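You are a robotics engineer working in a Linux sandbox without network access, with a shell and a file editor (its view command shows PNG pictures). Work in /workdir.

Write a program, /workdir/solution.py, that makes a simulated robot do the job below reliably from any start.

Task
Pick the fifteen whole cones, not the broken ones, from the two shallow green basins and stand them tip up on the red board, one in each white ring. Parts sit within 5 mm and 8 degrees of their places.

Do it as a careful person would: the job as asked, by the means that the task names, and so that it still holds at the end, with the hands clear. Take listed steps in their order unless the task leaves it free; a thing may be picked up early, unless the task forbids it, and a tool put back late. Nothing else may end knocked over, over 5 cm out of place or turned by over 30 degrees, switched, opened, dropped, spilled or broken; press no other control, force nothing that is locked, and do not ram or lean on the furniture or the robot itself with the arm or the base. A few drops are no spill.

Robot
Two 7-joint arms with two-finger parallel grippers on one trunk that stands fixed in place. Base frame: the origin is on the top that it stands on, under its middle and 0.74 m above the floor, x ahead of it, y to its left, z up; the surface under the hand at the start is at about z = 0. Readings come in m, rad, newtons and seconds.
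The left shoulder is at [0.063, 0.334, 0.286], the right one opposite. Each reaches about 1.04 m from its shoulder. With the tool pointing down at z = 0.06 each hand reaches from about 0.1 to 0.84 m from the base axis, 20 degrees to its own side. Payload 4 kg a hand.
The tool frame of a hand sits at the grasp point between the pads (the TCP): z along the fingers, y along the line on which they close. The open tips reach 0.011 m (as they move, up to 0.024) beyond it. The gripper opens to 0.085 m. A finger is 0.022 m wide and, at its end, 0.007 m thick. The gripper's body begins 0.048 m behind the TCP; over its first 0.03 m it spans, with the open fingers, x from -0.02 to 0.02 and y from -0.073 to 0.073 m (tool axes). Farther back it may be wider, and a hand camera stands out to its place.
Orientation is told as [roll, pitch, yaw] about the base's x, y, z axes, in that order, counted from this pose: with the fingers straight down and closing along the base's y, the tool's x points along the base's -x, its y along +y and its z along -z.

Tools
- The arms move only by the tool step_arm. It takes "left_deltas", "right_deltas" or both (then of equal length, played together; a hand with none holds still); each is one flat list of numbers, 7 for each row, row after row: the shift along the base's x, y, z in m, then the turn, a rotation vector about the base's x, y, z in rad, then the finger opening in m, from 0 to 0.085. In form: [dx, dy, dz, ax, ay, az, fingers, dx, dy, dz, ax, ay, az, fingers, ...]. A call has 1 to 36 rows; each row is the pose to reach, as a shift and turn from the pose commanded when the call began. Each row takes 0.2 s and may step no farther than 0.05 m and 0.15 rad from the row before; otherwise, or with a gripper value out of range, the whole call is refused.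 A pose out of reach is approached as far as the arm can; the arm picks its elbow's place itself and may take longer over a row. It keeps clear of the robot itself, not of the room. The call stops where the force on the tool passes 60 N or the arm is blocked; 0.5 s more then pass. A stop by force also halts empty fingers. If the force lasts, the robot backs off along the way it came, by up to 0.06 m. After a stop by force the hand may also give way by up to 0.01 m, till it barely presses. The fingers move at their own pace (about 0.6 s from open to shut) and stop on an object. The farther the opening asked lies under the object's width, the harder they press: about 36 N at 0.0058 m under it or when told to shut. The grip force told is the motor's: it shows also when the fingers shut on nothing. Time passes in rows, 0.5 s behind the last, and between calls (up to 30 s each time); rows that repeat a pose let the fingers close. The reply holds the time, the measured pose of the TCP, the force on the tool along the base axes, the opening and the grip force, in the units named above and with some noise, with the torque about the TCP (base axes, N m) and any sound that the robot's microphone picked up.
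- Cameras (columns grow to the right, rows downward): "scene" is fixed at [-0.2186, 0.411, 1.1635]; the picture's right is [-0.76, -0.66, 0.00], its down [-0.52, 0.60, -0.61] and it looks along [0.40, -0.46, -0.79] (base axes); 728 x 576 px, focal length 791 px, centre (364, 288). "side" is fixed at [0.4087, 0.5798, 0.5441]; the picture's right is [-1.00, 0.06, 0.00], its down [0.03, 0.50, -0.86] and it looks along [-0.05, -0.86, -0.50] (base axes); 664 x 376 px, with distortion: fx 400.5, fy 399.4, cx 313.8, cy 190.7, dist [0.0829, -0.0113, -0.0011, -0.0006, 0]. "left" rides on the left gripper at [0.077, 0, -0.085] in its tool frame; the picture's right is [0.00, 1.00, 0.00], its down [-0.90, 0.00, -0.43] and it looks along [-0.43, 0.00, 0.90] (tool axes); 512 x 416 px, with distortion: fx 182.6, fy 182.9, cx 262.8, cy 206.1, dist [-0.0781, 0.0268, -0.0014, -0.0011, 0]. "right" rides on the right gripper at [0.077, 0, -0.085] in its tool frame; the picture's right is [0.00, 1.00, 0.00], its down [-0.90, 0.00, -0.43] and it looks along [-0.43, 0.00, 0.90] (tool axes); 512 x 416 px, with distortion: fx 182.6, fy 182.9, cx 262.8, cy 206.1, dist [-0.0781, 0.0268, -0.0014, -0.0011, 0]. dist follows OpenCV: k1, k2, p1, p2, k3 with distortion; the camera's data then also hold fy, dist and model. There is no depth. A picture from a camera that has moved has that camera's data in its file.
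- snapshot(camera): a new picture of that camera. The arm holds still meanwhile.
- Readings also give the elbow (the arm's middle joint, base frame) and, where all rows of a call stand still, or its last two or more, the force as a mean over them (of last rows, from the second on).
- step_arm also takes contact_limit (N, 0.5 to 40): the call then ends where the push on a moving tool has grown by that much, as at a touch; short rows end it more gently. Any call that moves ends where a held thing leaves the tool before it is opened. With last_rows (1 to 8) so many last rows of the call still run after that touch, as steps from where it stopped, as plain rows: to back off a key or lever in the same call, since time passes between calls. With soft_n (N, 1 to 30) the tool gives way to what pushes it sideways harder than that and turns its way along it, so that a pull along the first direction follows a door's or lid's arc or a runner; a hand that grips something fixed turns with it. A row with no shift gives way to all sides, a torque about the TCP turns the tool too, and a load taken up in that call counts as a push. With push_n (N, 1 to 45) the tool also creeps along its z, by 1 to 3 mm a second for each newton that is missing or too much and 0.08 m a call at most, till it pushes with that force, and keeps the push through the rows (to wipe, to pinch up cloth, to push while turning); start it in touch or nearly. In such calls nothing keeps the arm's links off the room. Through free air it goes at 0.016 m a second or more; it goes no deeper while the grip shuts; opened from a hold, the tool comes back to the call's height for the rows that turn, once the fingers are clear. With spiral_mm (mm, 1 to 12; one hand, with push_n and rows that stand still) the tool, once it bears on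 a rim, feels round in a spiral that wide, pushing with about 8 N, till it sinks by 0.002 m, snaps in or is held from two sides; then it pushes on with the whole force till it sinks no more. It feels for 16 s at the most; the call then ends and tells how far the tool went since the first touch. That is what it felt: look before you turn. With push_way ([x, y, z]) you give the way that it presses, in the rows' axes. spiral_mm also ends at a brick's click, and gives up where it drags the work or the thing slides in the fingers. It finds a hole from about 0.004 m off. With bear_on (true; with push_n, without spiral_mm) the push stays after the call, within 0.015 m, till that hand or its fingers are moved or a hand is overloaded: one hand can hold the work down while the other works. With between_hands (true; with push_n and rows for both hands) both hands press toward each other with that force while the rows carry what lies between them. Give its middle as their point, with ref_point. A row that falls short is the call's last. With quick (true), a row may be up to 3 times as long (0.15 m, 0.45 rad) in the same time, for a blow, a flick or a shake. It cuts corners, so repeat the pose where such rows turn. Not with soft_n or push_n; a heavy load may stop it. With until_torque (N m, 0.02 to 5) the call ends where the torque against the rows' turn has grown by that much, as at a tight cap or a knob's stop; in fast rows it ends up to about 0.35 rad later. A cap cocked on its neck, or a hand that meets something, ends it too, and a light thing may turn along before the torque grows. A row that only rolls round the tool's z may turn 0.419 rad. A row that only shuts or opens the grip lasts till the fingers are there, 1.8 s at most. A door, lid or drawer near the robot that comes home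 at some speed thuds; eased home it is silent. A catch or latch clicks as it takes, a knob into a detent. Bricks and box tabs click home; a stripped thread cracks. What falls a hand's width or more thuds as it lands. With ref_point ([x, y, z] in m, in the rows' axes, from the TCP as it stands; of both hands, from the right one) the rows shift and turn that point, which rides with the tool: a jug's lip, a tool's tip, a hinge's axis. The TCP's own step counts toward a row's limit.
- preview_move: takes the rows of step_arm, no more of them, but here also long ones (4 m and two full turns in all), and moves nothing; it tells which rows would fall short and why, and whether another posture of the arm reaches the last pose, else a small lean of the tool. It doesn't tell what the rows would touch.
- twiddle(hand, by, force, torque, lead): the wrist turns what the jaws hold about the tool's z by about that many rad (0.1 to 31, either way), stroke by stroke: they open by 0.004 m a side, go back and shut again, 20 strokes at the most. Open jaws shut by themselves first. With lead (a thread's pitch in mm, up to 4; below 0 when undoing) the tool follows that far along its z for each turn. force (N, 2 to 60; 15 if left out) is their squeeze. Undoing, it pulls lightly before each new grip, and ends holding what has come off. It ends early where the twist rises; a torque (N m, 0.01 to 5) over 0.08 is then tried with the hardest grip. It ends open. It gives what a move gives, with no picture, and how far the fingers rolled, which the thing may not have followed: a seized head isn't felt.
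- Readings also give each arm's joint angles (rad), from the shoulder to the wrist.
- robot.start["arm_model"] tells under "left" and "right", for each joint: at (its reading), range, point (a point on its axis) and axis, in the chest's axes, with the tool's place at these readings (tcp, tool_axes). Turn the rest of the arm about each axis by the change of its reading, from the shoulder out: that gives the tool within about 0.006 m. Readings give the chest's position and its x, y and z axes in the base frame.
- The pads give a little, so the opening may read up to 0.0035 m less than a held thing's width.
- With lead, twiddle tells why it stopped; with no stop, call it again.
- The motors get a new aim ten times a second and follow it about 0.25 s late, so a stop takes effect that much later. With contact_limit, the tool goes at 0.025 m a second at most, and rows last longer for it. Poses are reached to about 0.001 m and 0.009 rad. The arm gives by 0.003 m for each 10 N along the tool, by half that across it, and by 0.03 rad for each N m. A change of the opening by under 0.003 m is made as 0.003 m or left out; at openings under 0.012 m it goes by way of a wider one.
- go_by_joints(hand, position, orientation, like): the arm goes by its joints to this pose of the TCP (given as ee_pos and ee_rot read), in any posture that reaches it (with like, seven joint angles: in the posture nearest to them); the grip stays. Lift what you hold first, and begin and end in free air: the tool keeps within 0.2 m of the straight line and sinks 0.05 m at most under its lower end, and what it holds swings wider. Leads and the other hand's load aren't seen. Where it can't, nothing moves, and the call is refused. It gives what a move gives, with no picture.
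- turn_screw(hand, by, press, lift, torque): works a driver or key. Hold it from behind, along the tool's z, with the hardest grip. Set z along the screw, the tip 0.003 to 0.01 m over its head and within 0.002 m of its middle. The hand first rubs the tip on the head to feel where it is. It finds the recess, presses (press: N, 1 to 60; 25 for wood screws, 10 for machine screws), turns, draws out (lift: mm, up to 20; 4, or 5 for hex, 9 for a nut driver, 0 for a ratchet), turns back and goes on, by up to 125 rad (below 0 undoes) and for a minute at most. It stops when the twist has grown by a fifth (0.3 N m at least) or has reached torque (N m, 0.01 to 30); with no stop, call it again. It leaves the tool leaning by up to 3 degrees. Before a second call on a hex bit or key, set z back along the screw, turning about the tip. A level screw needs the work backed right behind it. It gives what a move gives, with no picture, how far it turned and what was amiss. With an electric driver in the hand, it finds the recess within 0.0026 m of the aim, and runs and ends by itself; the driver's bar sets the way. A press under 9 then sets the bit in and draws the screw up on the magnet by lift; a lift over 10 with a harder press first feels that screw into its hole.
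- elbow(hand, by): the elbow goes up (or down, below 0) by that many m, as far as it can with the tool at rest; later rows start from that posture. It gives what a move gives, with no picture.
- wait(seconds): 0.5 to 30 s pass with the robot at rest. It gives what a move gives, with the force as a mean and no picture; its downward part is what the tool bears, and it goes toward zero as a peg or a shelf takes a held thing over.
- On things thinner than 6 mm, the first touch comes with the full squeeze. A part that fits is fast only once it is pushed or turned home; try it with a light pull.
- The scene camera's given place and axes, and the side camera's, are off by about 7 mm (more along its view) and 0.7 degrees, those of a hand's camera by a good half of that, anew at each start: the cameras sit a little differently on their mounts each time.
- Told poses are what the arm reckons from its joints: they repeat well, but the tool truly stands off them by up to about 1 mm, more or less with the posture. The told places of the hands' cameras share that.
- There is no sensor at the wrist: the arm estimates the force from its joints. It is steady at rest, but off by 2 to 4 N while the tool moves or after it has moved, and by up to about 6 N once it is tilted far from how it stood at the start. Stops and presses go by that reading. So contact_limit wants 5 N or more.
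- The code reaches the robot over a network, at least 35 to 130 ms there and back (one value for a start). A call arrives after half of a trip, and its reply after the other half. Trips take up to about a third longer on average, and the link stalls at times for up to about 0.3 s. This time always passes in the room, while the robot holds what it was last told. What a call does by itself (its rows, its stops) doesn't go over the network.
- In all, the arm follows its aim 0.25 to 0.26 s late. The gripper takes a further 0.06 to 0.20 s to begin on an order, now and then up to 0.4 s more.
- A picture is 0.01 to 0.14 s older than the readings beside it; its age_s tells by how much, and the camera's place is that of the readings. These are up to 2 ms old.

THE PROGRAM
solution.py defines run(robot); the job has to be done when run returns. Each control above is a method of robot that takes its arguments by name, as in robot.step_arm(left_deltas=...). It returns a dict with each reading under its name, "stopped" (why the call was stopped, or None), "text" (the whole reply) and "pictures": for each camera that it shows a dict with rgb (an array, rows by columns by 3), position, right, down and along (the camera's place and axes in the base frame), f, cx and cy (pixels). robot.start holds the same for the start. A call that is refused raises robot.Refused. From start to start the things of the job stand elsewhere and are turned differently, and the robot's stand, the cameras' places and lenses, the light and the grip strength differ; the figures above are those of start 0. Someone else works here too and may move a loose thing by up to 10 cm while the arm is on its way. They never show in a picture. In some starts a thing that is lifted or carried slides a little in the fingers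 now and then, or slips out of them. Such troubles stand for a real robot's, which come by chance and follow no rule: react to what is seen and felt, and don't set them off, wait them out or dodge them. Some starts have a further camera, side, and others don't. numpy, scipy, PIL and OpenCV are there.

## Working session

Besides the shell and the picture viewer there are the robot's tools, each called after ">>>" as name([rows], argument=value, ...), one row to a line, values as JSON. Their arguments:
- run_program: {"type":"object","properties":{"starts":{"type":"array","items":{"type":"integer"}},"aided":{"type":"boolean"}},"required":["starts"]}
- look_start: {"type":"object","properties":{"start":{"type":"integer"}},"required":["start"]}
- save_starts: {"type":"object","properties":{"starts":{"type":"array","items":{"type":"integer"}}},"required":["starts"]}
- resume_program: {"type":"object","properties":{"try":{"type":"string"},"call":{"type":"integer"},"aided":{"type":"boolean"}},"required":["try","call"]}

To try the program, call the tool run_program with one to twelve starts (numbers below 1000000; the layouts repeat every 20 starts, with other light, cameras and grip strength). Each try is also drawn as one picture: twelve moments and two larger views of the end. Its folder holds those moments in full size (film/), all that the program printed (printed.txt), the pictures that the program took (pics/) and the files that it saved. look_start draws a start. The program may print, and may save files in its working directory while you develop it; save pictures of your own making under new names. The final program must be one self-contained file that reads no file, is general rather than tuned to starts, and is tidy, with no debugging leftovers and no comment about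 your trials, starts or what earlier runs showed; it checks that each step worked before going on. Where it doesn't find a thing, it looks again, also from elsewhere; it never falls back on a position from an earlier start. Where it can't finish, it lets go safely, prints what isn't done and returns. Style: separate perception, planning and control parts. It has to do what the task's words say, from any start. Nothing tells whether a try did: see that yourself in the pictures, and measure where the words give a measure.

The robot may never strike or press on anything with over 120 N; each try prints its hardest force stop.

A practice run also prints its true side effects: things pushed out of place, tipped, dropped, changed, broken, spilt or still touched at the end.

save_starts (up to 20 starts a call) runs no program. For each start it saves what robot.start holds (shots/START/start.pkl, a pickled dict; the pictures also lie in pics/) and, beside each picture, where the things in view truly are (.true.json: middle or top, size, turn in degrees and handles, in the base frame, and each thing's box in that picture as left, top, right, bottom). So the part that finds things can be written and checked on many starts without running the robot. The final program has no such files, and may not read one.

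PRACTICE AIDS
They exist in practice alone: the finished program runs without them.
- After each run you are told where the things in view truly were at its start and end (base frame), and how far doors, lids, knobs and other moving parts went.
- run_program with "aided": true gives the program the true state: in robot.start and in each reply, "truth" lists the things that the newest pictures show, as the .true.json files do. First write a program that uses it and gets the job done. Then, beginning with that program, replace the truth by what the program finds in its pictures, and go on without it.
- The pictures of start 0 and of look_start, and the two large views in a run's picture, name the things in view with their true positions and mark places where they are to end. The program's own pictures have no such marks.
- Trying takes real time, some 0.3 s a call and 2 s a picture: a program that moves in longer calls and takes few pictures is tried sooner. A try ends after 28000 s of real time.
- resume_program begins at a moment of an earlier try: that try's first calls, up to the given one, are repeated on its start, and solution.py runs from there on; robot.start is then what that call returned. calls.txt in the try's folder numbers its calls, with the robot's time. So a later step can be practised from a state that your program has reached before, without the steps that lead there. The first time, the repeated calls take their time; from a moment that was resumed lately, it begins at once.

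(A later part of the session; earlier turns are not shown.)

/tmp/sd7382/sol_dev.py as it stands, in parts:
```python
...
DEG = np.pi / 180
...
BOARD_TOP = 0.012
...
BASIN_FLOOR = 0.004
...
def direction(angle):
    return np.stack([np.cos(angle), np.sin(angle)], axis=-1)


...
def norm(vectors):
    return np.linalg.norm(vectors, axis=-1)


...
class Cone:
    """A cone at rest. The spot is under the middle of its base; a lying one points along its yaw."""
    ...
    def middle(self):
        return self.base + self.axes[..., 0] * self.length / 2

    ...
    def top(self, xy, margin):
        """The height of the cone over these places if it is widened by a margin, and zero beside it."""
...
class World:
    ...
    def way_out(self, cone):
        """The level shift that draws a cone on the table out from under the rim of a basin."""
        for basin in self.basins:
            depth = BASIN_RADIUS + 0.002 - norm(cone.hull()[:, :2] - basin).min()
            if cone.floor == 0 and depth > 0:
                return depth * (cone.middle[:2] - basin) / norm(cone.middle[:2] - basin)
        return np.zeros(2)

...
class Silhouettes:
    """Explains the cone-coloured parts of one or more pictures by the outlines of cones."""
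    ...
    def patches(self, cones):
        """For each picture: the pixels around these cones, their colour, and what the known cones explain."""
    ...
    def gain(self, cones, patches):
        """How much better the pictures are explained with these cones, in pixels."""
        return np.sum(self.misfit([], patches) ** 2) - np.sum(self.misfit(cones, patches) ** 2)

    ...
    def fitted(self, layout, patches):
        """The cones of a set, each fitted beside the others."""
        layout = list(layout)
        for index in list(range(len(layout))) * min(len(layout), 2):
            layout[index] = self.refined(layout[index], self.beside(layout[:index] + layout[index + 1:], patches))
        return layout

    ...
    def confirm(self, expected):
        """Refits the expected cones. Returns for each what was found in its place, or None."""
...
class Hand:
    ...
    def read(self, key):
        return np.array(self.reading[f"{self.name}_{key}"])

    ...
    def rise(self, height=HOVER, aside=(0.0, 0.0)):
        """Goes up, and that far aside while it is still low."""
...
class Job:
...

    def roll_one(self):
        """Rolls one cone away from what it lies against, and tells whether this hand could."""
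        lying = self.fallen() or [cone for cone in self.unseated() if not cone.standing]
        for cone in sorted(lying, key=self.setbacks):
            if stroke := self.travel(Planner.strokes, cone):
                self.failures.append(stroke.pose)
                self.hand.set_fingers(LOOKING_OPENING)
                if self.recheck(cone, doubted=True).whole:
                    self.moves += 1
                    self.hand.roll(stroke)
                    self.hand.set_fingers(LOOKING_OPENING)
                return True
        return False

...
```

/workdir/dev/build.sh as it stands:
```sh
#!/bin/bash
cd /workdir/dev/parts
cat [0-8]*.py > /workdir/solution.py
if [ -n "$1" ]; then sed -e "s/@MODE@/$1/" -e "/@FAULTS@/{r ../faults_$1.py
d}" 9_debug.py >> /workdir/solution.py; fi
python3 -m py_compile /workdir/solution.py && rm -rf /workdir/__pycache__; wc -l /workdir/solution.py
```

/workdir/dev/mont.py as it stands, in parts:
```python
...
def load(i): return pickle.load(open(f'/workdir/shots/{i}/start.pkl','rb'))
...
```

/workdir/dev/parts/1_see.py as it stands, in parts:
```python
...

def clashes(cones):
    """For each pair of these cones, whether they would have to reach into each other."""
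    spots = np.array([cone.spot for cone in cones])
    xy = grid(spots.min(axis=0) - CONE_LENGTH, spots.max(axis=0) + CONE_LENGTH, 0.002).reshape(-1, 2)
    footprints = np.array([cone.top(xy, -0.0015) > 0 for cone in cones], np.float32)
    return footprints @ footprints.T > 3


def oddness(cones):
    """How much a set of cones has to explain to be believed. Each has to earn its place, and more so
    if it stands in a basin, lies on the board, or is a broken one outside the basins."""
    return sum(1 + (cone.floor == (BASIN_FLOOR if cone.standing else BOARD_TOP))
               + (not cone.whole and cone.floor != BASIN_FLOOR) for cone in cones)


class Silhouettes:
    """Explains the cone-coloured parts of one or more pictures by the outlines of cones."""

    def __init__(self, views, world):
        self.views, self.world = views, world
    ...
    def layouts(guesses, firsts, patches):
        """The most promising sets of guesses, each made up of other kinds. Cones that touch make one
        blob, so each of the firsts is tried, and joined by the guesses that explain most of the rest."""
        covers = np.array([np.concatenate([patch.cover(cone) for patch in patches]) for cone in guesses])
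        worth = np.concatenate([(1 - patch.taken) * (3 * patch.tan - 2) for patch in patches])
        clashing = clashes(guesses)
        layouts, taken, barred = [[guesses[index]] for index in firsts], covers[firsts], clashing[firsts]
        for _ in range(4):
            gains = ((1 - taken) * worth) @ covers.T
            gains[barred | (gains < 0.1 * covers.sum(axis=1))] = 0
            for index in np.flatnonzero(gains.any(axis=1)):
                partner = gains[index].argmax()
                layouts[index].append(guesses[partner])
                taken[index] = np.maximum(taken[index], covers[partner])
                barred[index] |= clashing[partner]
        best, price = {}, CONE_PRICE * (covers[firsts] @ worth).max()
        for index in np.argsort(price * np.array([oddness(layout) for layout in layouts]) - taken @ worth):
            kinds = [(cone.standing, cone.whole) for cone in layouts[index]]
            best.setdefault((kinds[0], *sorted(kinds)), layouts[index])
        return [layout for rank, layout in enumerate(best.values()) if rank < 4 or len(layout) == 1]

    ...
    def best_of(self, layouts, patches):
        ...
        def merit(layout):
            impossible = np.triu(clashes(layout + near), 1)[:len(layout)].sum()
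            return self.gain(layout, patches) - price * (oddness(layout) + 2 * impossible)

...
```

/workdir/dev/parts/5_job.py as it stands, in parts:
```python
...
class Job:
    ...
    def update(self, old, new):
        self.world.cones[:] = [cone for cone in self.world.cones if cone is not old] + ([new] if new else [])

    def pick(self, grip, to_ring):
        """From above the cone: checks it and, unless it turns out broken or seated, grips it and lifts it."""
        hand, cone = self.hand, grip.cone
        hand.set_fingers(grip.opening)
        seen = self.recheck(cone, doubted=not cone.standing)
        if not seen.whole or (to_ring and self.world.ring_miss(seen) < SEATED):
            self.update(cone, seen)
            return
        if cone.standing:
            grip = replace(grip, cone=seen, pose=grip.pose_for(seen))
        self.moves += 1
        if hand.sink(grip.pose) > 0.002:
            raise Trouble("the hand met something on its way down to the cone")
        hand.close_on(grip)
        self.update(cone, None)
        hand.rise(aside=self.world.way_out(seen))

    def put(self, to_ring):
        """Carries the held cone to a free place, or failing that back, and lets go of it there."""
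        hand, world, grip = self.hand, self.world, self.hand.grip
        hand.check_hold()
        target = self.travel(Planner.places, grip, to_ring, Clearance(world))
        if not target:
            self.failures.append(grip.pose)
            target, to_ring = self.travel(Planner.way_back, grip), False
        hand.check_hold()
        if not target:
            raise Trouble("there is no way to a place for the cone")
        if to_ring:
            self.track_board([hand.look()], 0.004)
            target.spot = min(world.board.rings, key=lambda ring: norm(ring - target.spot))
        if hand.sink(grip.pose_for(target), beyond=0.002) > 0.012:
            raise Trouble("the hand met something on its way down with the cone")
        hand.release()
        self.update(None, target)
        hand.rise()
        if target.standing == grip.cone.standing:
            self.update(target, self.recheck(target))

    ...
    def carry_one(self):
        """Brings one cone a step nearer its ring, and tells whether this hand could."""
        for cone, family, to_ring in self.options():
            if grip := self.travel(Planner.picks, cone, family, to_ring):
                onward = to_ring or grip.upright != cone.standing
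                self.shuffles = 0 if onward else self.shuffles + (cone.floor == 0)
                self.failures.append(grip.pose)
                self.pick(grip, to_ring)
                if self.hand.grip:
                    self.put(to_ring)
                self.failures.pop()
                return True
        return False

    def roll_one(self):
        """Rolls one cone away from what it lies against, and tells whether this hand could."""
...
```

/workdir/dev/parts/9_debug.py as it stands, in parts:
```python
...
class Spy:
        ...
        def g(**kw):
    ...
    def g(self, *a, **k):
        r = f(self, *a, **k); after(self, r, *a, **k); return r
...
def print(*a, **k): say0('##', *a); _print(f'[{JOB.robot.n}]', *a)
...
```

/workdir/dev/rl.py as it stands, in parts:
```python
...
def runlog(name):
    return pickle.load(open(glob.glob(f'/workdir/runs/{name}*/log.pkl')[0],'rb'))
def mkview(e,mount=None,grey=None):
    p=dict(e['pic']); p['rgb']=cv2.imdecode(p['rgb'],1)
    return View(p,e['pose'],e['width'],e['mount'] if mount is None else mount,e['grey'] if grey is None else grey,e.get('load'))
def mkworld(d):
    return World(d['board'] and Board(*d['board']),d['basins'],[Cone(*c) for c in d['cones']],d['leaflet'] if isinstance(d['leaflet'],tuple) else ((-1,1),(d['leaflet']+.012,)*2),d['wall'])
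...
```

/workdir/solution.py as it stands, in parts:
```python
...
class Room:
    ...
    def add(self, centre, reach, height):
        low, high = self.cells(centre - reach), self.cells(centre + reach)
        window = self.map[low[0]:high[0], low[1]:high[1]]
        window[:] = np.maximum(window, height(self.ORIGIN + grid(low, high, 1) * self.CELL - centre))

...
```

```bash
cd /workdir; cat dev/parts/9_debug.py; cat dev/t4.py; cat dev/t_see.py; cat dev/rl.py; cat dev/st.py; ls; ls runs 2>/dev/null | tail -30
```

```text
# ---- development only ----
import pickle, time, traceback, sys
MODE = "@MODE@"
LOG = []
class Spy:
    def __init__(self, robot):
        self._r = robot; self.start = robot.start; self.Refused = robot.Refused; self.n = 0; self.t = 0; self.truth = []
    def __getattr__(self, name):
        f = getattr(self._r, name)
        def g(**kw):
            try: r = f(**kw)
            except self.Refused as e:
                say0('    refused', name, str(e)[-60:]); LOG.append(dict(kind='refused', n=self.n, kw=kw, text=str(e))); raise
            self.n += 1; self.t = r.get('t', self.t)
            if r.get('stopped') and ('contact_limit' not in kw or 'left the' in r['stopped']): say0(f'[{self.n}] STOP', name, r['stopped'])
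            if r.get('sound') or 'sound' in r.get('text', '').lower(): say0(f'[{self.n}] SOUND', r.get('sound'), [l for l in r['text'].split('\n') if 'ound' in l])
            if name == 'snapshot': self.truth = r.get('truth', []); self.pic = r['pictures'][kw['camera']]
            if name != 'snapshot' and name != 'preview_move':
                LOG.append(dict(kind=name, n=self.n, kw=kw, reply={k: v for k, v in r.items() if k not in ('pictures', 'truth')}))
            return r
        return g
def _trace(cls, name, after):
    f = getattr(cls, name)
    def g(self, *a, **k):
        r = f(self, *a, **k); after(self, r, *a, **k); return r
    setattr(cls, name, g)
def mm(v): return np.round(np.array(v) * 1000, 1)
def near(spy, p):
    T = [t for t in spy.truth if 'cone' in t['name'] and 'leaf' not in t['name']]
    if not T: return ''
    t = min(T, key=lambda t: norm(t['centre'] - p)); return f"err {mm(p - t['centre'])} {t['name'][0]} tilt {t['tilt']}"
def _look(h, v):
    p = dict(h.robot.pic); p['rgb'] = cv2.imencode('.png', p['rgb'])[1]
    LOG.append(dict(kind='look', n=h.robot.n, hand=h.name, pic=p, pose=h.pose, width=h.width, load=h.grip and (h.grip.cone.hull() - h.grip.pose[:3]) @ tool_axes(h.grip.pose), mount=h.mount, grey=h.grey,
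                    truth=h.robot.truth, world=dump(JOB.world), by=[f.name for f in traceback.extract_stack()[-6:-2]]))
def dump(w):
    return dict(board=w.board and (w.board.centre, w.board.yaw), basins=list(w.basins), leaflet=w.leaflet, wall=w.wall,
                cones=[(c.spot, c.floor, c.standing, c.yaw, c.whole) for c in w.cones])
_trace(Hand, 'look', _look)
TRACE = open('trace.txt', 'w')
_print = print
def say0(*a): _print(*a, file=TRACE, flush=True)
def print(*a, **k): say0('##', *a); _print(f'[{JOB.robot.n}]', *a)
def say(o, *a): say0(f"[{o.robot.n} {o.robot.t:.0f}s]", *a)
def _survey(j, r):
    w = j.world; LOG.append(dict(kind='world', n=j.robot.n, world=dump(w), q={h.name: h.q for h in (j.hand, j.idle)}, hand=j.hand.name))
    say(j, 'survey', mm(w.board.centre), round(w.board.yaw / DEG, 1), mm(w.basins).tolist(), mm(w.leaflet[1]), 'whole', sum(c.whole for c in w.cones),
        'broken', sum(not c.whole for c in w.cones), 'standing', sum(c.standing for c in w.cones), [float(mm(w.ring_miss(c))) for c in w.cones if c.standing])
    if MODE == 'survey': raise StopIteration
MOST_SURVEYS = 2 if MODE == 'survey' else 12 if MODE == 'full' else MOST_SURVEYS
_trace(Job, 'survey', _survey)
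_trace(Job, 'calibrate', lambda j, r: say(j, 'mount', j.hand.name, mm(j.hand.mount), j.hand.grey.round()))
def _close(h, r, g):
    say(h, h.name[0], 'pick', 'S' if g.cone.standing else 'R' if g.upright else 'T', mm(g.cone.middle[:2]), (g.pose[3:] / DEG).round(),
        'w', mm(g.width), mm(h.width), h.read('finger_force'), near(h.robot, g.cone.middle))
_trace(Hand, 'close_on', _close)
_trace(Hand, 'sink', lambda h, r, goal, beyond=0: beyond and say(h, '   down', mm(goal[:2]), (goal[3:] / DEG).round(), mm(r), 'w', mm(h.width), h.read('finger_force'), h.read('wrist_force')))
def true_miss(spy):
    B = [t for t in spy.truth if t['name'] == 'ring board']
    if not B: return None
    rings = Board(np.array(B[0]['centre'][:2]), B[0]['yaw'] * DEG).rings
    return [round(1000 * float(norm(rings - t['centre'][:2]).min()), 1) for t in spy.truth if t['name'] == 'whole cone' and t['centre'][2] > .028]
_trace(Hand, 'roll', lambda h, r, st: say(h, h.name[0], 'ROLL', mm(st.pose[:2]), (st.pose[3:] / DEG).round(), 'by', mm(st.end[:2] - st.pose[:2])))
_trace(Job, 'change_hands', lambda j, r: say(j, 'HAND', j.hand.name))
_trace(Job, 'put', lambda j, r, *a: j.world.cones[-1].floor == BOARD_TOP and say(j, '   miss', mm(j.world.ring_miss(j.world.cones[-1])), near(j.robot, j.world.cones[-1].middle)))
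# fault injection: MODE = f:<name>
import os
FAULTS = []
def fault(when, what): FAULTS.append([when, what])
def fire(j, event, **k):
    for f in FAULTS:
        if f[0](j, event, k):
            FAULTS.remove(f); say(j, 'FAULT', event, f[1].__name__); f[1](j, k); return
_sink = Hand.sink
def _fsink(h, goal, beyond=0.0):
    put = bool(beyond and h.grip)
    fire(JOB, 'put' if put else 'pick', goal=goal)
    if put and not h.keep_hold(): raise Trouble('slipped (injected)')
    return _sink(h, goal, beyond)
Hand.sink = _fsink
_move_one = Job.carry_one
def _fmove(j):
    fire(j, 'next'); return _move_one(j)
Job.carry_one = _fmove
_rise = Hand.rise
def _frise(h, *a, **k):
    _rise(h, *a, **k)
    if h.grip: fire(JOB, 'lifted')
Hand.rise = _frise
def dropper(shift=(0, 0, 0), at=None):
    def drop(j, k):
        h = j.hand; here = h.pose; goal = here.copy(); goal[:3] += shift
        if at: goal[:2] = at(j)
        h.step(np.linspace(here, goal, 8)[1:]); a = h.asked; h.set_fingers(0.032); h.set_fingers(a)
    return drop
def shift_things(pick, by):
    def shift(j, k):
        w = j.world; by_ = np.array(by)
        if pick == 'board':
            for c in w.cones:
                if c.floor == BOARD_TOP: c.spot = c.spot + by_
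            w.board = Board(w.board.centre + by_, w.board.yaw + 0.15)
        elif pick == 'basin':
            b = w.basin_at(next(o[0] for o in j.options()).spot)
            for c in w.cones:
                if norm(c.spot - b) < .14: c.spot = c.spot + by_
            b += by_
        else:
            c = next(o[0] for o in j.options()); c.spot = c.spot + by_
    return shift
def kind(j): g = j.hand.grip; return 'S' if g.cone.standing else 'R' if g.upright else 'T'
def at(event, k, n): return lambda j, e, kw: e == event and j.seated() >= n and (k is None or (j.hand.grip and kind(j) == k))
@FAULTS@
def run(robot):
    global JOB
    t0 = time.time(); c0 = time.process_time()
    if 'arm_model' not in robot.start: _print('no model', list(robot.start))
    JOB = Job(Spy(robot))
    try:
        JOB.finish(JOB.work())
    except StopIteration: pass
    except Exception: say0(traceback.format_exc()); print('CRASH', traceback.format_exc()[-120:])
    print('real', round(time.time() - t0), 'cpu', round(time.process_time() - c0), 'robot', JOB.robot.t, 'moves', JOB.moves)
    pickle.dump(LOG, open('log.pkl', 'wb'))
from t2 import *
L=runlog('021_start71'); E={e['n']:e for e in L if e['kind']=='look'}; c=np.array([.3644,-.5618])
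def spied(S):
    f=S.best_of
    def spy(layouts,patches):
        r=f(layouts,patches)
        for l in [S.fitted(l,patches) for l in layouts]+[r]: print('  ',''.join('S' if c.standing else 'w' if c.whole else 'b' for c in l),round(S.gain(l,patches)),np.triu(clashes(l),1).sum(),[(mm(k.middle[:2]).tolist(),round(k.yaw/DEG)) for k in l])
        return r
    S.best_of=spy; return S
W=mkworld(E[962]['world']); W.cones=[k for k in W.cones if norm(k.middle[:2]-c)>.04]
S=spied(Silhouettes([mkview(E[960]),mkview(E[962])],W)); S.cones=list(W.cones); S.discover(lambda xy:norm(xy-c)<.06)
print('identify'); W=mkworld(E[969]['world']); S=spied(Silhouettes([mkview(E[969])],W)); F=S.confirm([o for o in W.cones if norm(o.middle[:2]-c)<.11])
k=min(F,key=lambda k:norm(k.middle[:2]-c)); S.identify(F[k])
# replay perception of all logged surveys against the truth and the logged result
from rl import *
import sys,time
def kind(c): return 'S' if c.standing else 'w' if c.whole else 'b'
def errs(cones,T):
    out=[]
    for t in T:
        c=min(cones,key=lambda c:norm(c.middle-t['centre'])); k='b' if t['name'][0]=='b' else 'S' if t['tilt']<30 else 'w'
        d=norm(c.middle[:2]-t['centre'][:2])
        if d>.004 or k!=kind(c): out.append(f"{k}{mm(t['centre'][:2]).astype(int)}>{kind(c)}{d*1000:.0f}")
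    return out
for d in sorted(sum((glob.glob(f'/workdir/runs/{a}*/log.pkl') for a in sys.argv[1:]),[])):
    name=d.split('/')[-2]; L=pickle.load(open(d,'rb')); tt=[]; n=0
    for iw in [i for i,e in enumerate(L) if e['kind']=='world']:
        if os.environ.get('ONLY') and str(L[iw]['n']) not in os.environ['ONLY'].split(): continue
        W=mkworld(L[iw]['world']); old=W.cones; W.cones=[]
        ls=[e for e in L[:iw] if e['kind']=='look' and 'survey' in e['by'] and 'views_of' in e['by']][-6:]
        J=Job.__new__(Job); J.world=W; t=time.time()
        for k in (0,2,4):
            vs=[mkview(e) for e in ls[k:k+2]]
            mid=np.mean([v.on_plane(v.project(v.tcp+v.tool@[.065,0,.195]),0) for v in vs],0)
            c=W.board.centre if k==0 else min(W.basins,key=lambda b:norm(b-mid))
            J.add_cones(vs,c)
        tt.append(time.time()-t); n+=1
        T=list({tuple(np.round(t['centre'],3)):t for e in ls for t in e['truth'] if t['name'] in('whole cone','broken cone')}.values())
        cnt=lambda C:(sum(c.whole for c in C),sum(not c.whole for c in C))
        a,b=errs(old,T),errs(W.cones,T)
        if a or b or cnt(W.cones)!=(15,3): print(name,L[iw]['n'],'old',cnt(old),*a,'| new',cnt(W.cones),*b,flush=True)
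    print(name,n,'surveys',round(np.mean(tt),1),round(max(tt),1),flush=True)
from lib import *
import pickle,glob
def runlog(name):
    return pickle.load(open(glob.glob(f'/workdir/runs/{name}*/log.pkl')[0],'rb'))
def mkview(e,mount=None,grey=None):
    p=dict(e['pic']); p['rgb']=cv2.imdecode(p['rgb'],1)
    return View(p,e['pose'],e['width'],e['mount'] if mount is None else mount,e['grey'] if grey is None else grey,e.get('load'))
def mkworld(d):
    return World(d['board'] and Board(*d['board']),d['basins'],[Cone(*c) for c in d['cones']],d['leaflet'] if isinstance(d['leaflet'],tuple) else ((-1,1),(d['leaflet']+.012,)*2),d['wall'])
def mm(v): return np.round(np.array(v)*1000,1)
def remount(L):
    """recalibrate old logs with the new View"""
    ls=[e for e in L if e['kind']=='look']
    for h in ('right','left'):
        cal=[e for e in ls if e['hand']==h and 'calibrate' in e['by']][:5]
        if not cal: continue
        m0=told_mount(cal[0]['pic'],cal[0]['pose']); g=[e for e in ls if e['hand']==h][-1]['grey']
        b,m=fit_mount([mkview(e,m0,g) for e in cal],m0)
        for e in ls:
            if e['hand']==h: e['mount']=m
        if h=='right': board=b
    return board
import re,sys,glob,numpy as np
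for d in sorted(sum((glob.glob(f'/workdir/runs/{a}*/trace.txt') for a in sys.argv[1:]),[])):
    T=open(d).read().split('\n'); name=d.split('/')[-2]
    seq='';W={k:[] for k in 'TRS'};dn={k:[] for k in 'TRS'};dw={k:[] for k in 'TRS'};miss=[];k=None;ref=0
    for l in T:
        if ' pick ' in l:
            k=l.split(' pick ')[1][0]; seq+=k; w=float(l.split(' w ')[1].split()[1]); W[k].append(w)
        elif '   down' in l: dn[k].append(float(l.split(' w ')[0].split()[-1])); dw[k].append(float(l.split(' w ')[1].split()[0])-w)
        elif '   miss' in l: miss.append(float(l.split('miss')[1].split()[0]))
        elif 'HAND' in l: seq+='|'+l.split()[-1][0]
        elif 'Looking' in l: seq+='!'
        elif 'survey' in l: seq+='@'
        elif 'refused' in l: ref+=1
    r=lambda v:(min(v),max(v)) if v else None
    print(name,seq.replace('TRS','.'),'ref',ref,'miss',r(miss),'wR',r(W['R']),'dw',[round(min(dw[k]+[0]),1) for k in 'TRS'],'down',[r(dn[k]) for k in 'TRS'])
dev
pics
runs
shots
solution.py
start0
013_start41
014_start31
014_start32
014_start33
014_start34
014_start35
014_start36
014_start37
014_start38
014_start39
014_start42
014_start43
014_start44
015_start52
015_start55
016_start45
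016_start46
017_start47
017_start48
017_start49
017_start60
018_start61
019_start67
019_start69
020_start63
020_start70
021_start71
021_start72
021_start74
021_start78
```

```bash
cd /workdir/dev; cat lib.py; cat t2.py | head -30; cat > t7.py <<'E'
# margins of the whole/broken decision at pick rechecks
from rl import *
import sys
for d in sorted(sum((glob.glob(f'/workdir/runs/{a}*/log.pkl') for a in sys.argv[1:]),[])):
    name=d.split('/')[-2]; L=pickle.load(open(d,'rb')); out=[]
    for e in L:
        if e['kind']!='look' or 'recheck' not in e['by'] or not ('pick' in e['by'] or 'roll_one' in e['by']): continue
        W=mkworld(e['world']); v=mkview(e)
        below=v.tcp+v.tool[:,2]*0  # vertical descent
        C=[c for c in W.cones if c.whole]
        if not C: continue
        cone=min(C,key=lambda c:norm(c.spot-e['pose'][:2]))
        if cone.standing: continue
        S=Silhouettes([v],W); F=S.confirm([o for o in W.cones if norm(o.middle[:2]-cone.middle[:2])<.11])
        k=F[cone]
        if not k: continue
        S.cones.remove(k)
        te=k.spot+0.009*direction(k.yaw); yaws=k.yaw+np.arange(6)*60*DEG
        kinds=[k]+[Cone(te-0.009*direction(y),k.floor,False,y,False) for y in yaws]
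        P=S.patches(kinds); g=[S.gain(S.fitted([c],P),P) for c in kinds]
        T=[t for t in e['truth'] if t['name'] in('whole cone','broken cone')]
        t=min(T,key=lambda t:norm(t['centre']-k.middle))['name'][0] if T else '?'
        out.append((round((g[0]-max(g[1:]))/max(g),3),e['n'],t,k.floor))
    out.sort(); print(name,len(out),out[:5],'median',out[len(out)//2][0],flush=True)
E
(OMP_NUM_THREADS=1 timeout 550 python3 t7.py 018 019 020 021 > o1.txt 2>&1 &) ; OMP_NUM_THREADS=1 timeout 550 python3 t7.py 017 016 015 014 > o2.txt 2>&1; sleep 5; cat o1.txt o2.txt
```

```text
import glob,sys
src=''.join(open(f).read() for f in sorted(glob.glob('/workdir/dev/parts/[0-8]*.py')))
import os
os.makedirs(f'/tmp/sd{os.getpid()}',exist_ok=True); open(f'/tmp/sd{os.getpid()}/sol_dev.py','w').write(src)
sys.path.insert(0,f'/tmp/sd{os.getpid()}')
from sol_dev import *
def rpose(r,h): return tool_pose(np.array(r[h+'_ee_pos']),Rotation.from_euler('xyz',r[h+'_ee_rot']).as_matrix()@TOLD_ZERO)
def draw(view,cones=(),board=None,basins=(),k=2,gain=1.0):
    im=cv2.resize(np.clip(view.raw*gain,0,255).astype(np.uint8),None,fx=k,fy=k,interpolation=cv2.INTER_CUBIC)
    P=lambda X:((view.project(X)+.5)*k*16-8).round().astype(np.int32)
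    for c in cones:
        cv2.polylines(im,[cv2.convexHull(P(c.hull()))],True,(0,255,255) if c.standing else (255,255,0) if c.whole else (255,0,0),1,cv2.LINE_AA,4)
    circ=direction(np.arange(60)*6*DEG)
    if board:
        for r in board.rings: cv2.polylines(im,[P(with_height(r+RING_RADIUS*circ,BOARD_TOP))],True,(0,128,255),1,cv2.LINE_AA,4)
    for b in basins: cv2.polylines(im,[P(with_height(b+BASIN_RADIUS*circ,BASIN_HEIGHT))],True,(255,0,255),1,cv2.LINE_AA,4)
    return im
def sheet(ims,n=2,name='/workdir/dev/sheet.png'):
    ims=list(ims); H=max(i.shape[0] for i in ims); W=max(i.shape[1] for i in ims)
    ims=[np.pad(i,((0,H-i.shape[0]),(0,W-i.shape[1]),(0,0))) for i in ims]
    while len(ims)%n: ims.append(0*ims[0])
    cv2.imwrite(name,np.vstack([np.hstack(ims[i:i+n]) for i in range(0,len(ims),n)])[:,:,::-1])
from rl import *
def survey_views(name,n,c):
    L=runlog(name); iw=[i for i,e in enumerate(L) if e['kind']=='world' and e['n']==n][0]; W=mkworld(L[iw]['world'])
    ls=[mkview(e) for e in [e for e in L[:iw] if e['kind']=='look' and 'survey' in e['by']][-6:]]
    k=min((0,2,4),key=lambda k:norm((ls[k].position+ls[k+1].position)[:2]/2-c)); W.cones=[]
    return W,ls[k:k+2]
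def crop(v,cones,c,img=None,r=40,k=4):
    v=copy(v)
    if img is not None: v.raw=np.repeat(img[...,None],3,2)*160
    im=draw(v,cones,k=k,gain=1.3); p=v.project(with_height(np.array(c),.01))*k
    x,y=int(p[0]),int(p[1]); im=np.pad(im,((r*k,)*2,(r*k,)*2,(0,0))); return im[y:y+2*r*k,x:x+2*r*k]
if __name__=='__main__':
  ims=[]
  for name,n,c in (('016_start46',29,(.28,-.62)),('016_start46',516,(.365,-.35)),('016_start45',1021,(.448,-.032))):
    W,vs=survey_views(name,n,c); S=Silhouettes(vs,W)
    f=S.best_of
    def spy(layouts,patches):
        r=f(layouts,patches); print([(''.join('S' if c.standing else 'w' if c.whole else 'b' for c in l),round(S.gain(l,patches))) for l in layouts]); return r
    S.best_of=spy
    C=S.discover(lambda xy:norm(xy-c)<.04); print()
    for v,t in zip(vs,S.tan): ims+=[crop(v,[],c),crop(v,C,c,t)]
  sheet(ims,4)
018_start61 30 [(np.float64(0.066), 487, 'w', 0.004), (np.float64(0.07), 135, 'w', 0.004), (np.float64(0.078), 207, 'w', 0.004), (np.float64(0.087), 544, 'w', 0.004), (np.float64(0.115), 101, 'w', 0.004)] median 0.254
019_start67 42 [(np.float64(0.083), 51, 'w', 0.012), (np.float64(0.086), 890, 'w', 0.004), (np.float64(0.104), 87, 'w', 0.004), (np.float64(0.109), 339, 'w', 0.004), (np.float64(0.119), 384, 'w', 0.004)] median 0.251
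019_start69 36 [(np.float64(0.076), 32, 'w', 0.004), (np.float64(0.112), 1581, 'w', 0.0), (np.float64(0.113), 876, 'w', 0.004), (np.float64(0.114), 95, 'w', 0.004), (np.float64(0.124), 1224, 'w', 0.004)] median 0.245
020_start63 37 [(np.float64(0.063), 365, 'w', 0.012), (np.float64(0.089), 217, 'w', 0.004), (np.float64(0.098), 713, 'w', 0.004), (np.float64(0.106), 305, 'w', 0.004), (np.float64(0.111), 64, 'w', 0.004)] median 0.24
020_start70 39 [(np.float64(0.08), 422, 'w', 0.012), (np.float64(0.091), 395, 'w', 0.004), (np.float64(0.1), 160, 'w', 0.004), (np.float64(0.106), 434, 'w', 0.012), (np.float64(0.116), 260, 'w', 0.004)] median 0.245
021_start71 50 [(np.float64(0.004), 1421, 'w', 0.0), (np.float64(0.023), 969, 'b', 0.004), (np.float64(0.072), 397, 'w', 0.004), (np.float64(0.082), 137, 'w', 0.004), (np.float64(0.083), 1186, 'w', 0.004)] median 0.242
021_start72 43 [(np.float64(0.059), 50, 'w', 0.012), (np.float64(0.078), 1028, 'w', 0.012), (np.float64(0.083), 588, 'w', 0.004), (np.float64(0.087), 223, 'w', 0.004), (np.float64(0.102), 29, 'w', 0.004)] median 0.238
021_start74 48 [(np.float64(0.084), 660, 'w', 0.004), (np.float64(0.099), 68, 'w', 0.0), (np.float64(0.102), 164, 'w', 0.004), (np.float64(0.108), 347, 'w', 0.0), (np.float64(0.11), 200, 'w', 0.004)] median 0.247
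021_start78 37 [(np.float64(0.108), 379, 'w', 0.004), (np.float64(0.11), 120, 'w', 0.004), (np.float64(0.12), 29, 'w', 0.004), (np.float64(0.12), 218, 'w', 0.004), (np.float64(0.121), 527, 'w', 0.004)] median 0.247
014_start31 31 [(np.float64(0.093), 135, 'w', 0.004), (np.float64(0.114), 99, 'w', 0.004), (np.float64(0.115), 171, 'w', 0.004), (np.float64(0.129), 29, 'w', 0.004), (np.float64(0.134), 401, 'w', 0.004)] median 0.248
014_start32 28 [(np.float64(0.084), 205, 'w', 0.004), (np.float64(0.089), 63, 'w', 0.004), (np.float64(0.102), 28, 'w', 0.004), (np.float64(0.118), 98, 'w', 0.004), (np.float64(0.119), 424, 'w', 0.004)] median 0.236
014_start33 30 [(np.float64(0.091), 134, 'w', 0.004), (np.float64(0.094), 64, 'w', 0.004), (np.float64(0.104), 383, 'w', 0.004), (np.float64(0.112), 202, 'w', 0.004), (np.float64(0.115), 29, 'w', 0.004)] median 0.252
014_start34 35 [(np.float64(0.076), 506, 'w', 0.004), (np.float64(0.08), 517, 'w', 0.0), (np.float64(0.085), 569, 'w', 0.004), (np.float64(0.087), 530, 'w', 0.0), (np.float64(0.092), 362, 'w', 0.004)] median 0.246
014_start35 121 [(np.float64(0.056), 314, 'w', 0.004), (np.float64(0.059), 139, 'w', 0.004), (np.float64(0.075), 31, 'w', 0.004), (np.float64(0.082), 1084, 'w', 0.0), (np.float64(0.092), 1073, 'w', 0.0)] median 0.118
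014_start36 30 [(np.float64(0.086), 31, 'w', 0.004), (np.float64(0.088), 66, 'w', 0.004), (np.float64(0.094), 137, 'w', 0.004), (np.float64(0.099), 248, 'w', 0.004), (np.float64(0.104), 175, 'w', 0.004)] median 0.248
014_start37 31 [(np.float64(0.075), 454, 'w', 0.004), (np.float64(0.107), 490, 'w', 0.004), (np.float64(0.113), 279, 'w', 0.004), (np.float64(0.114), 98, 'w', 0.004), (np.float64(0.118), 134, 'w', 0.004)] median 0.253
014_start38 32 [(np.float64(0.114), 103, 'w', 0.004), (np.float64(0.116), 175, 'w', 0.004), (np.float64(0.119), 248, 'w', 0.004), (np.float64(0.125), 31, 'w', 0.004), (np.float64(0.132), 139, 'w', 0.004)] median 0.261
014_start39 30 [(np.float64(0.063), 131, 'w', 0.004), (np.float64(0.07), 474, 'w', 0.004), (np.float64(0.071), 294, 'w', 0.004), (np.float64(0.097), 510, 'w', 0.004), (np.float64(0.113), 202, 'w', 0.004)] median 0.245
014_start42 30 [(np.float64(0.057), 99, 'w', 0.004), (np.float64(0.06), 485, 'w', 0.004), (np.float64(0.066), 239, 'w', 0.004), (np.float64(0.122), 136, 'w', 0.004), (np.float64(0.13), 29, 'w', 0.004)] median 0.259
014_start43 32 [(np.float64(0.082), 495, 'w', 0.0), (np.float64(0.084), 534, 'w', 0.004), (np.float64(0.089), 442, 'w', 0.004), (np.float64(0.097), 364, 'w', 0.004), (np.float64(0.101), 67, 'w', 0.004)] median 0.237
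014_start44 33 [(np.float64(0.056), 553, 'w', 0.004), (np.float64(0.067), 103, 'w', 0.004), (np.float64(0.103), 234, 'w', 0.004), (np.float64(0.112), 31, 'w', 0.004), (np.float64(0.116), 477, 'w', 0.004)] median 0.234
015_start52 30 [(np.float64(0.081), 207, 'w', 0.004), (np.float64(0.091), 64, 'w', 0.004), (np.float64(0.109), 29, 'w', 0.004), (np.float64(0.111), 136, 'w', 0.004), (np.float64(0.118), 99, 'w', 0.004)] median 0.248
015_start55 31 [(np.float64(0.059), 141, 'w', 0.004), (np.float64(0.079), 32, 'w', 0.004), (np.float64(0.103), 213, 'w', 0.004), (np.float64(0.108), 361, 'w', 0.004), (np.float64(0.109), 104, 'w', 0.004)] median 0.246
016_start45 42 [(np.float64(-0.226), 342, 'w', 0.004), (np.float64(-0.062), 646, 'w', 0.0), (np.float64(0.035), 64, 'w', 0.004), (np.float64(0.068), 955, 'w', 0.0), (np.float64(0.073), 906, 'w', 0.0)] median 0.248
016_start46 39 [(np.float64(0.1), 31, 'w', 0.004), (np.float64(0.101), 472, 'w', 0.004), (np.float64(0.113), 119, 'w', 0.0), (np.float64(0.113), 235, 'w', 0.0), (np.float64(0.116), 814, 'w', 0.004)] median 0.242
017_start47 43 [(np.float64(0.015), 348, 'w', 0.012), (np.float64(0.087), 733, 'w', 0.004), (np.float64(0.096), 156, 'w', 0.012), (np.float64(0.102), 265, 'w', 0.004), (np.float64(0.104), 311, 'w', 0.004)] median 0.239
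017_start48 50 [(np.float64(-0.077), 1355, 'w', 0.004), (np.float64(-0.052), 1334, 'w', 0.004), (np.float64(-0.025), 615, 'w', 0.004), (np.float64(0.0), 766, 'w', 0.012), (np.float64(0.004), 807, 'b', 0.004)] median 0.232
017_start49 34 [(np.float64(-0.191), 869, 'w', 0.0), (np.float64(-0.028), 672, 'w', 0.012), (np.float64(0.024), 451, 'w', 0.012), (np.float64(0.079), 109, 'w', 0.004), (np.float64(0.092), 145, 'w', 0.004)] median 0.236
017_start60 40 [(np.float64(0.103), 391, 'w', 0.0), (np.float64(0.114), 818, 'w', 0.012), (np.float64(0.116), 262, 'w', 0.004), (np.float64(0.118), 63, 'w', 0.004), (np.float64(0.121), 321, 'w', 0.004)] median 0.248
```

```bash
cd /workdir/dev; cp -r parts parts_v21; python3 - <<'E'
import re
p='parts/1_see.py'; s=open(p).read()
s=s.replace('''def clashes(cones):
    """For each pair of these cones, whether they would have to reach into each other."""''','''def clashes(cones, slack):
    """For each pair of these cones, whether they would have to reach into each other, given some slack."""''')
s=s.replace("cone.top(xy, -0.0015) > 0","cone.top(xy, -slack) > 0")
s=s.replace("clashing = clashes(guesses)","clashing = clashes(guesses, 0.0015)")
s=s.replace("np.triu(clashes(layout + near), 1)","np.triu(clashes(layout + near, 0.001), 1)")
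s=s.replace('''    """How much a set of cones has to explain to be believed. Each has to earn its place, and more so
    if it stands in a basin, lies on the board, or is a broken one outside the basins."""
    return sum(1 + (cone.floor == (BASIN_FLOOR if cone.standing else BOARD_TOP))
               + (not cone.whole and cone.floor != BASIN_FLOOR) for cone in cones)
''','''    """How much a set of cones has to explain to be believed. Each has to earn its place, and more so
    if it stands in a basin, lies on the board, or is a broken one outside the basins.
    In a basin, a whole cone also has to earn its tip."""
    def of(cone):
        if cone.floor == BASIN_FLOOR:
            return 1 + cone.standing + 0.22 * cone.whole
        return 1 + (cone.floor == BOARD_TOP and not cone.standing) + (not cone.whole)

    return sum(map(of, cones))
''')
open(p,'w').write(s)
p='parts/5_job.py'; s=open(p).read()
old=s[s.index('                self.failures.append(grip.pose)\n                self.pick(grip, to_ring)'):s.index('                return True\n        return False\n\n    def roll_one')]
new='''                self.failures.append(grip.pose)
                if self.pick(grip, to_ring):
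                    self.put(to_ring)
                    self.failures.pop()
'''
s=s.replace(old,new)
s=s.replace('''        """From above the cone: checks it and, unless it turns out broken or seated, grips it and lifts it."""''','''        """From above the cone: checks it and, unless it turns out broken or seated, grips it and lifts it.
        Tells whether it did."""''')
s=s.replace('''            self.update(cone, seen)
            return
        if cone.standing:''','''            self.update(cone, seen)
            return False
        if cone.standing:''')
s=s.replace('''        hand.rise(aside=self.world.way_out(seen))
''','''        hand.rise(aside=self.world.way_out(seen))
        return True
''')
open(p,'w').write(s)
E
sed -i 's/clashes(l),1)/clashes(l,.001),1)/' t4.py; OMP_NUM_THREADS=1 python3 t4.py; grep -n "failures" parts/5_job.py
```

```text
   bw 960 0 [([363.9, -562.4], 237), ([341.6, -586.1], 48)]
   wb 941 0 [([357.7, -569.0], 229), ([335.8, -592.5], 46)]
   ww 959 1 [([357.6, -568.7], 227), ([341.6, -586.8], 45)]
   Sw 866 0 [([365.9, -559.2], 0), ([343.1, -584.5], 47)]
   bw 960 0 [([363.9, -562.4], 237), ([341.6, -586.1], 48)]
identify
   w 306 0 [([357.1, -570.2], 234)]
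   b 299 0 [([362.7, -563.3], 241)]
   b 299 0 [([362.7, -563.2], 243)]
   b 215 0 [([366.9, -559.1], 354)]
   b 266 0 [([364.5, -560.2], 416)]
   b 247 0 [([364.2, -558.6], 462)]
   b 271 0 [([361.7, -562.1], 582)]
   b 299 0 [([362.7, -563.2], 243)]
20:        self.failures = []    # tool poses at which something went wrong
29:        hand, idle, shunned = self.hand, self.idle, list(self.failures)
235:            self.failures.append(grip.pose)
263:        return sum(norm(pose[:2] - cone.spot) < 0.04 for pose in self.failures)
294:                self.failures.append(grip.pose)
297:                    self.failures.pop()
306:                self.failures.append(stroke.pose)
```

```bash
cd /workdir/dev; (OMP_NUM_THREADS=1 timeout 1500 python3 t_see.py 021 019 020 > o1.txt 2>&1 &) ; OMP_NUM_THREADS=1 timeout 570 python3 t_see.py 018 014 015 > o2.txt 2>&1;  cat o1.txt o2.txt
```

```text
019_start67 181 old (14, 3) w[ 374 -406]>S66 | new (14, 3) w[ 374 -406]>S66
019_start67 686 old (14, 3) S[ 385 -300]>w14 S[ 413 -299]>w14 | new (14, 3) S[ 385 -300]>w14 S[ 413 -299]>w14
019_start67 716 old (14, 3) w[ 480 -475]>b144 | new (14, 3) w[ 480 -475]>b144
019_start67 909 old (15, 3) w[ 460 -461]>w12 | new (15, 3) w[ 460 -461]>w12
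019_start67 17 surveys 11.1 16.7
019_start69 183 old (14, 4) S[ 348 -188]>b4 | new (14, 4) S[ 348 -188]>b4
019_start69 313 old (14, 4) S[ 348 -188]>b0 w[ 379 -245]>w5 | new (14, 4) S[ 348 -188]>b0 w[ 379 -245]>w5
019_start69 455 old (14, 4) S[ 348 -188]>b4 | new (14, 4) S[ 348 -188]>b4
019_start69 656 old (14, 4) S[ 348 -188]>b1 | new (14, 4) S[ 348 -188]>b1
019_start69 908 old (13, 4) S[ 348 -188]>b4 w[ 436 -218]>b92 | new (13, 4) S[ 348 -188]>b4 w[ 436 -218]>b92
019_start69 1070 old (14, 4) S[ 348 -188]>b4 | new (14, 4) S[ 348 -188]>b4
019_start69 1256 old (13, 4) S[ 348 -188]>b1 w[ 400 -652]>b93 | new (13, 4) S[ 348 -188]>b1 w[ 400 -652]>b93
019_start69 1464 old (13, 4) S[ 348 -188]>b4 w[ 400 -652]>b93 | new (13, 4) S[ 348 -188]>b4 w[ 400 -652]>b93
019_start69 1640 old (13, 4) S[ 348 -188]>b4 w[ 400 -652]>b92 | new (13, 4) S[ 348 -188]>b4 w[ 400 -652]>b92
019_start69 1764 old (13, 4) S[ 348 -188]>b1 w[ 400 -652]>b93 | new (13, 4) S[ 348 -188]>b1 w[ 400 -652]>b93
019_start69 1887 old (13, 4) S[ 348 -188]>b4 w[ 400 -652]>b93 | new (13, 4) S[ 348 -188]>b4 w[ 400 -652]>b93
019_start69 13 surveys 9.4 18.5
020_start63 143 old (14, 3) S[ 306 -245]>S133 S[ 386 -245]>S106 S[ 296 -563]>w34 S[ 347 -502]>b46 S[229 -21]>b25 S[280  40]>w13 | new (13, 2) w[269  47]>w4 S[ 306 -245]>S133 w[385  20]>w57 S[ 386 -245]>S106 S[ 296 -563]>w34 S[ 347 -502]>b46 S[229 -21]>w82 b[233   3]>w60 S[280  40]>w16
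014_start31 1 surveys 14.1 14.1
014_start32 4 surveys 8.9 16.6
014_start33 2 surveys 9.3 14.8
014_start34 391 old (14, 4) w[ 140 -561]>b2 | new (15, 3) w[ 140 -561]>w4
014_start34 692 old (15, 3) w[ 140 -561]>w5 | new (15, 3)
014_start34 4 surveys 8.0 16.6
014_start35 1515 old (13, 3) S[ 400 -540]>w80 S[ 440 -599]>w16 S[ 420 -481]>S95 | new (12, 3) S[ 400 -540]>w80 w[ 180 -260]>S116 S[ 440 -599]>w16 S[ 420 -481]>S95
014_start35 1536 old (14, 4) S[ 440 -599]>b6 | new (15, 3) S[ 440 -599]>w15
014_start35 1598 old (14, 3) S[ 420 -481]>S64 | new (14, 3) S[ 420 -481]>S64
014_start35 4 surveys 8.5 17.2
014_start36 2 surveys 8.9 13.9
014_start37 2 surveys 9.3 14.8
014_start38 4 surveys 7.9 15.8
014_start39 3 surveys 11.4 18.1
014_start42 2 surveys 9.7 15.8
014_start43 2 surveys 10.3 16.2
014_start44 3 surveys 8.2 13.3
015_start52 2 surveys 7.4 11.8
015_start55 2 surveys 8.2 12.6
018_start61 3 surveys 6.3 11.7
```

```bash
cd /workdir/dev; cat t6.py; grep -n "survey" ../runs/019_start69/trace.txt | head -4; python3 - <<'E'
from rl import *
L=runlog('019_start69')
print([(e['n'],e['by'][-3:]) for e in L if e['kind']=='look' and 150<e['n']<260])
e=[e for e in L if e['kind']=='look' and e['n']>170][0]
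print([t for t in e['truth'] if abs(t['centre'][0]-.348)<.01 and abs(t['centre'][1]+.188)<.01])
E
```

```text
from t2 import *
import sys
name=sys.argv[1]; c=np.array([float(sys.argv[2]),float(sys.argv[3])]); L=runlog(name); ims=[]
for n in map(int,sys.argv[4:]):
    e=min((e for e in L if e['kind']=='look'),key=lambda e:abs(e['n']-n)); v=mkview(e); W=mkworld(e['world'])
    if 'survey' in e['by']: W=mkworld([w for w in L if w['kind']=='world' and w['n']>=e['n']][0]['world'])
    print(e['n'],e['by'][-2:],[(*mm(t['centre']).astype(int).tolist(),t['tilt']) for t in e['truth'] if 'cone' in t['name'] and norm(t['centre'][:2]-c)<.07])
    ims.append(crop(v,W.cones,c,r=60,k=3))
sheet(ims,3)
3:[29 47s] survey [ 345.1 -410. ] 89.9 [[268.3, -734.6], [329.8, -79.5]] [587.3 547.3] whole 15 broken 3 standing 0 []
10:[65 129s] survey [ 345.2 -409.9] 89.9 [[268.3, -734.9], [329.8, -79.2]] [587.5 547.5] whole 15 broken 3 standing 0 []
34:[183 378s] survey [ 344.7 -410.1] 89.8 [[268.1, -735.0], [329.8, -79.3]] [589.1 549.1] whole 14 broken 4 standing 3 [1.1, 1.5, 1.1]
39:[313 538s] survey [ 345.1 -410.1] 89.8 [[268.6, -734.8], [329.8, -79.2]] [587.4 547.4] whole 14 broken 4 standing 3 [1.1, 1.5, 1.0]
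[(152, ['carry_one', 'pick', 'recheck']), (158, ['carry_one', 'g', 'put']), (162, ['g', 'put', 'recheck']), (165, ['carry_one', 'pick', 'recheck']), (173, ['survey', 'views_of', 'view_of']), (175, ['survey', 'views_of', 'view_of']), (177, ['survey', 'views_of', 'view_of']), (179, ['survey', 'views_of', 'view_of']), (181, ['survey', 'views_of', 'view_of']), (183, ['survey', 'views_of', 'view_of']), (185, ['find_strays', 'views_of', 'view_of']), (187, ['find_strays', 'views_of', 'view_of']), (189, ['find_strays', 'views_of', 'view_of']), (191, ['find_strays', 'views_of', 'view_of']), (193, ['find_strays', 'views_of', 'view_of']), (195, ['find_strays', 'views_of', 'view_of']), (197, ['find_strays', 'views_of', 'view_of']), (199, ['find_strays', 'views_of', 'view_of']), (201, ['find_strays', 'views_of', 'view_of']), (203, ['find_strays', 'views_of', 'view_of']), (206, ['find_strays', 'views_of', 'view_of']), (209, ['find_strays', 'views_of', 'view_of']), (211, ['find_strays', 'views_of', 'view_of']), (213, ['find_strays', 'views_of', 'view_of']), (215, ['find_strays', 'views_of', 'view_of']), (217, ['find_strays', 'views_of', 'view_of']), (219, ['find_strays', 'views_of', 'view_of']), (221, ['find_strays', 'views_of', 'view_of']), (223, ['find_strays', 'views_of', 'view_of']), (225, ['find_strays', 'views_of', 'view_of']), (227, ['find_strays', 'views_of', 'view_of']), (229, ['find_strays', 'views_of', 'view_of']), (231, ['find_strays', 'views_of', 'view_of']), (233, ['find_strays', 'views_of', 'view_of']), (235, ['find_strays', 'views_of', 'view_of']), (237, ['find_strays', 'views_of', 'view_of']), (239, ['find_strays', 'views_of', 'view_of']), (241, ['find_strays', 'views_of', 'view_of']), (243, ['find_strays', 'views_of', 'view_of']), (245, ['find_strays', 'views_of', 'view_of']),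 (247, ['find_strays', 'views_of', 'view_of']), (249, ['find_strays', 'views_of', 'view_of']), (251, ['find_strays', 'views_of', 'view_of']), (253, ['find_strays', 'views_of', 'view_of']), (255, ['find_strays', 'views_of', 'view_of']), (257, ['find_strays', 'views_of', 'view_of']), (259, ['find_strays', 'views_of', 'view_of'])]
[{'name': 'whole cone', 'centre': [0.348, -0.188, 0.025], 'size': [0.019, 0.019, 0.042], 'yaw': 95.0, 'tilt': 0, 'foot_top_z': [0.004, 0.046]}]
```

```bash
cd /workdir/dev; sed -i 's/            return 1 + cone.standing + 0.22 \* cone.whole/            return 2 if cone.standing else 1 + 0.22 * cone.whole/' parts/1_see.py; grep -n "0.22" parts/1_see.py; ./build.sh; cd ..; awk 'length>120{print FILENAME": "FNR": "length}' solution.py; python3 - <<'E'
import ast,re
s=open('/workdir/solution.py').read(); t=ast.parse(s)
names=set()
for n in ast.walk(t):
    if isinstance(n,(ast.FunctionDef,ast.ClassDef)): names.add(n.name)
    if isinstance(n,ast.Name) and isinstance(n.ctx,ast.Store): names.add(n.id)
    if isinstance(n,ast.Attribute) and isinstance(n.ctx,ast.Store): names.add(n.attr)
    if isinstance(n,ast.alias): names.add(n.asname or n.name)
    if isinstance(n,ast.arg): names.add(n.arg)
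print([n for n in names if len(re.findall(r'\b'+n+r'\b',s))<2])
E
sleep 400; cat dev/o1.txt | tail -n +19
```

```text
279:            return 2 if cone.standing else 1 + 0.22 * cone.whole
1724 /workdir/solution.py
solution.py: 441: 125
solution.py: 486: 127
solution.py: 639: 122
solution.py: 820: 122
solution.py: 822: 127
solution.py: 885: 125
solution.py: 1056: 122
solution.py: 1080: 124
solution.py: 1203: 125
solution.py: 1453: 128
solution.py: 1529: 121
solution.py: 1718: 121
['run']
020_start63 9 surveys 7.5 12.3
020_start70 203 old (14, 3) S[ 281 -149]>S144 S[ 362 -149]>S103 S[ 415 -488]>b24 S[ 345 -449]>w48 S[282  41]>w36 S[212  81]>b30 | new (13, 3) S[ 281 -149]>S144 w[ 391 -467]>b55 S[ 362 -149]>S103 S[ 415 -488]>b24 S[ 345 -449]>w73 S[282  41]>w36 S[212  81]>b30
020_start70 10 surveys 8.3 11.5
021_start71 478 old (14, 3) S[ 344 -349]>w15 S[ 354 -366]>w5 | new (14, 3) S[ 344 -349]>w15 S[ 354 -366]>w5
021_start71 783 old (14, 3) S[ 345 -390]>w13 S[ 354 -366]>w13 | new (14, 3) S[ 345 -390]>w13 S[ 354 -366]>w13
021_start71 851 old (14, 3) S[ 420 -471]>S89 | new (14, 3) S[ 420 -471]>S89
021_start71 905 old (14, 3) w[ 428 -533]>b71 | new (14, 3) w[ 428 -533]>b71
021_start71 946 old (14, 3) w[ 428 -533]>b70 | new (14, 3) w[ 428 -533]>b70
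021_start71 992 old (15, 3) w[ 428 -533]>w6 | new (15, 3) w[ 428 -533]>w6
021_start71 1055 old (13, 2) S[ 346 -310]>w12 S[ 367 -325]>w13 w[ 428 -533]>S148 | new (13, 2) S[ 346 -310]>w12 S[ 367 -325]>w13 w[ 428 -533]>S148
021_start71 1111 old (14, 3) w[ 428 -533]>S145 | new (14, 3) w[ 428 -533]>S145
021_start71 1204 old (14, 2) w[ 428 -533]>S149 | new (14, 2) w[ 428 -533]>S149
021_start71 1361 old (14, 3) w[ 428 -533]>S149 | new (14, 3) w[ 428 -533]>S149
021_start71 1438 old (14, 3) w[ 429 -537]>S152 | new (14, 3) w[ 429 -537]>S152
021_start71 1495 old (15, 2) w[ 429 -540]>S155 | new (15, 2) w[ 429 -540]>S155
021_start71 1547 old (14, 3) w[ 429 -540]>S156 | new (14, 3) w[ 429 -540]>S156
021_start71 26 surveys 6.0 12.0
021_start72 509 old (15, 3) | new (14, 5) w[ 320 -554]>b5
021_start72 534 old (14, 5) w[ 306 -575]>b6 w[ 320 -554]>b9 | new (15, 3)
021_start72 900 old (16, 3) w[ 318 -415]>S2 | new (15, 3)
021_start72 918 old (16, 3) w[ 320 -413]>S6 | new (16, 3) w[ 320 -413]>S6
021_start72 18 surveys 8.3 13.0
```

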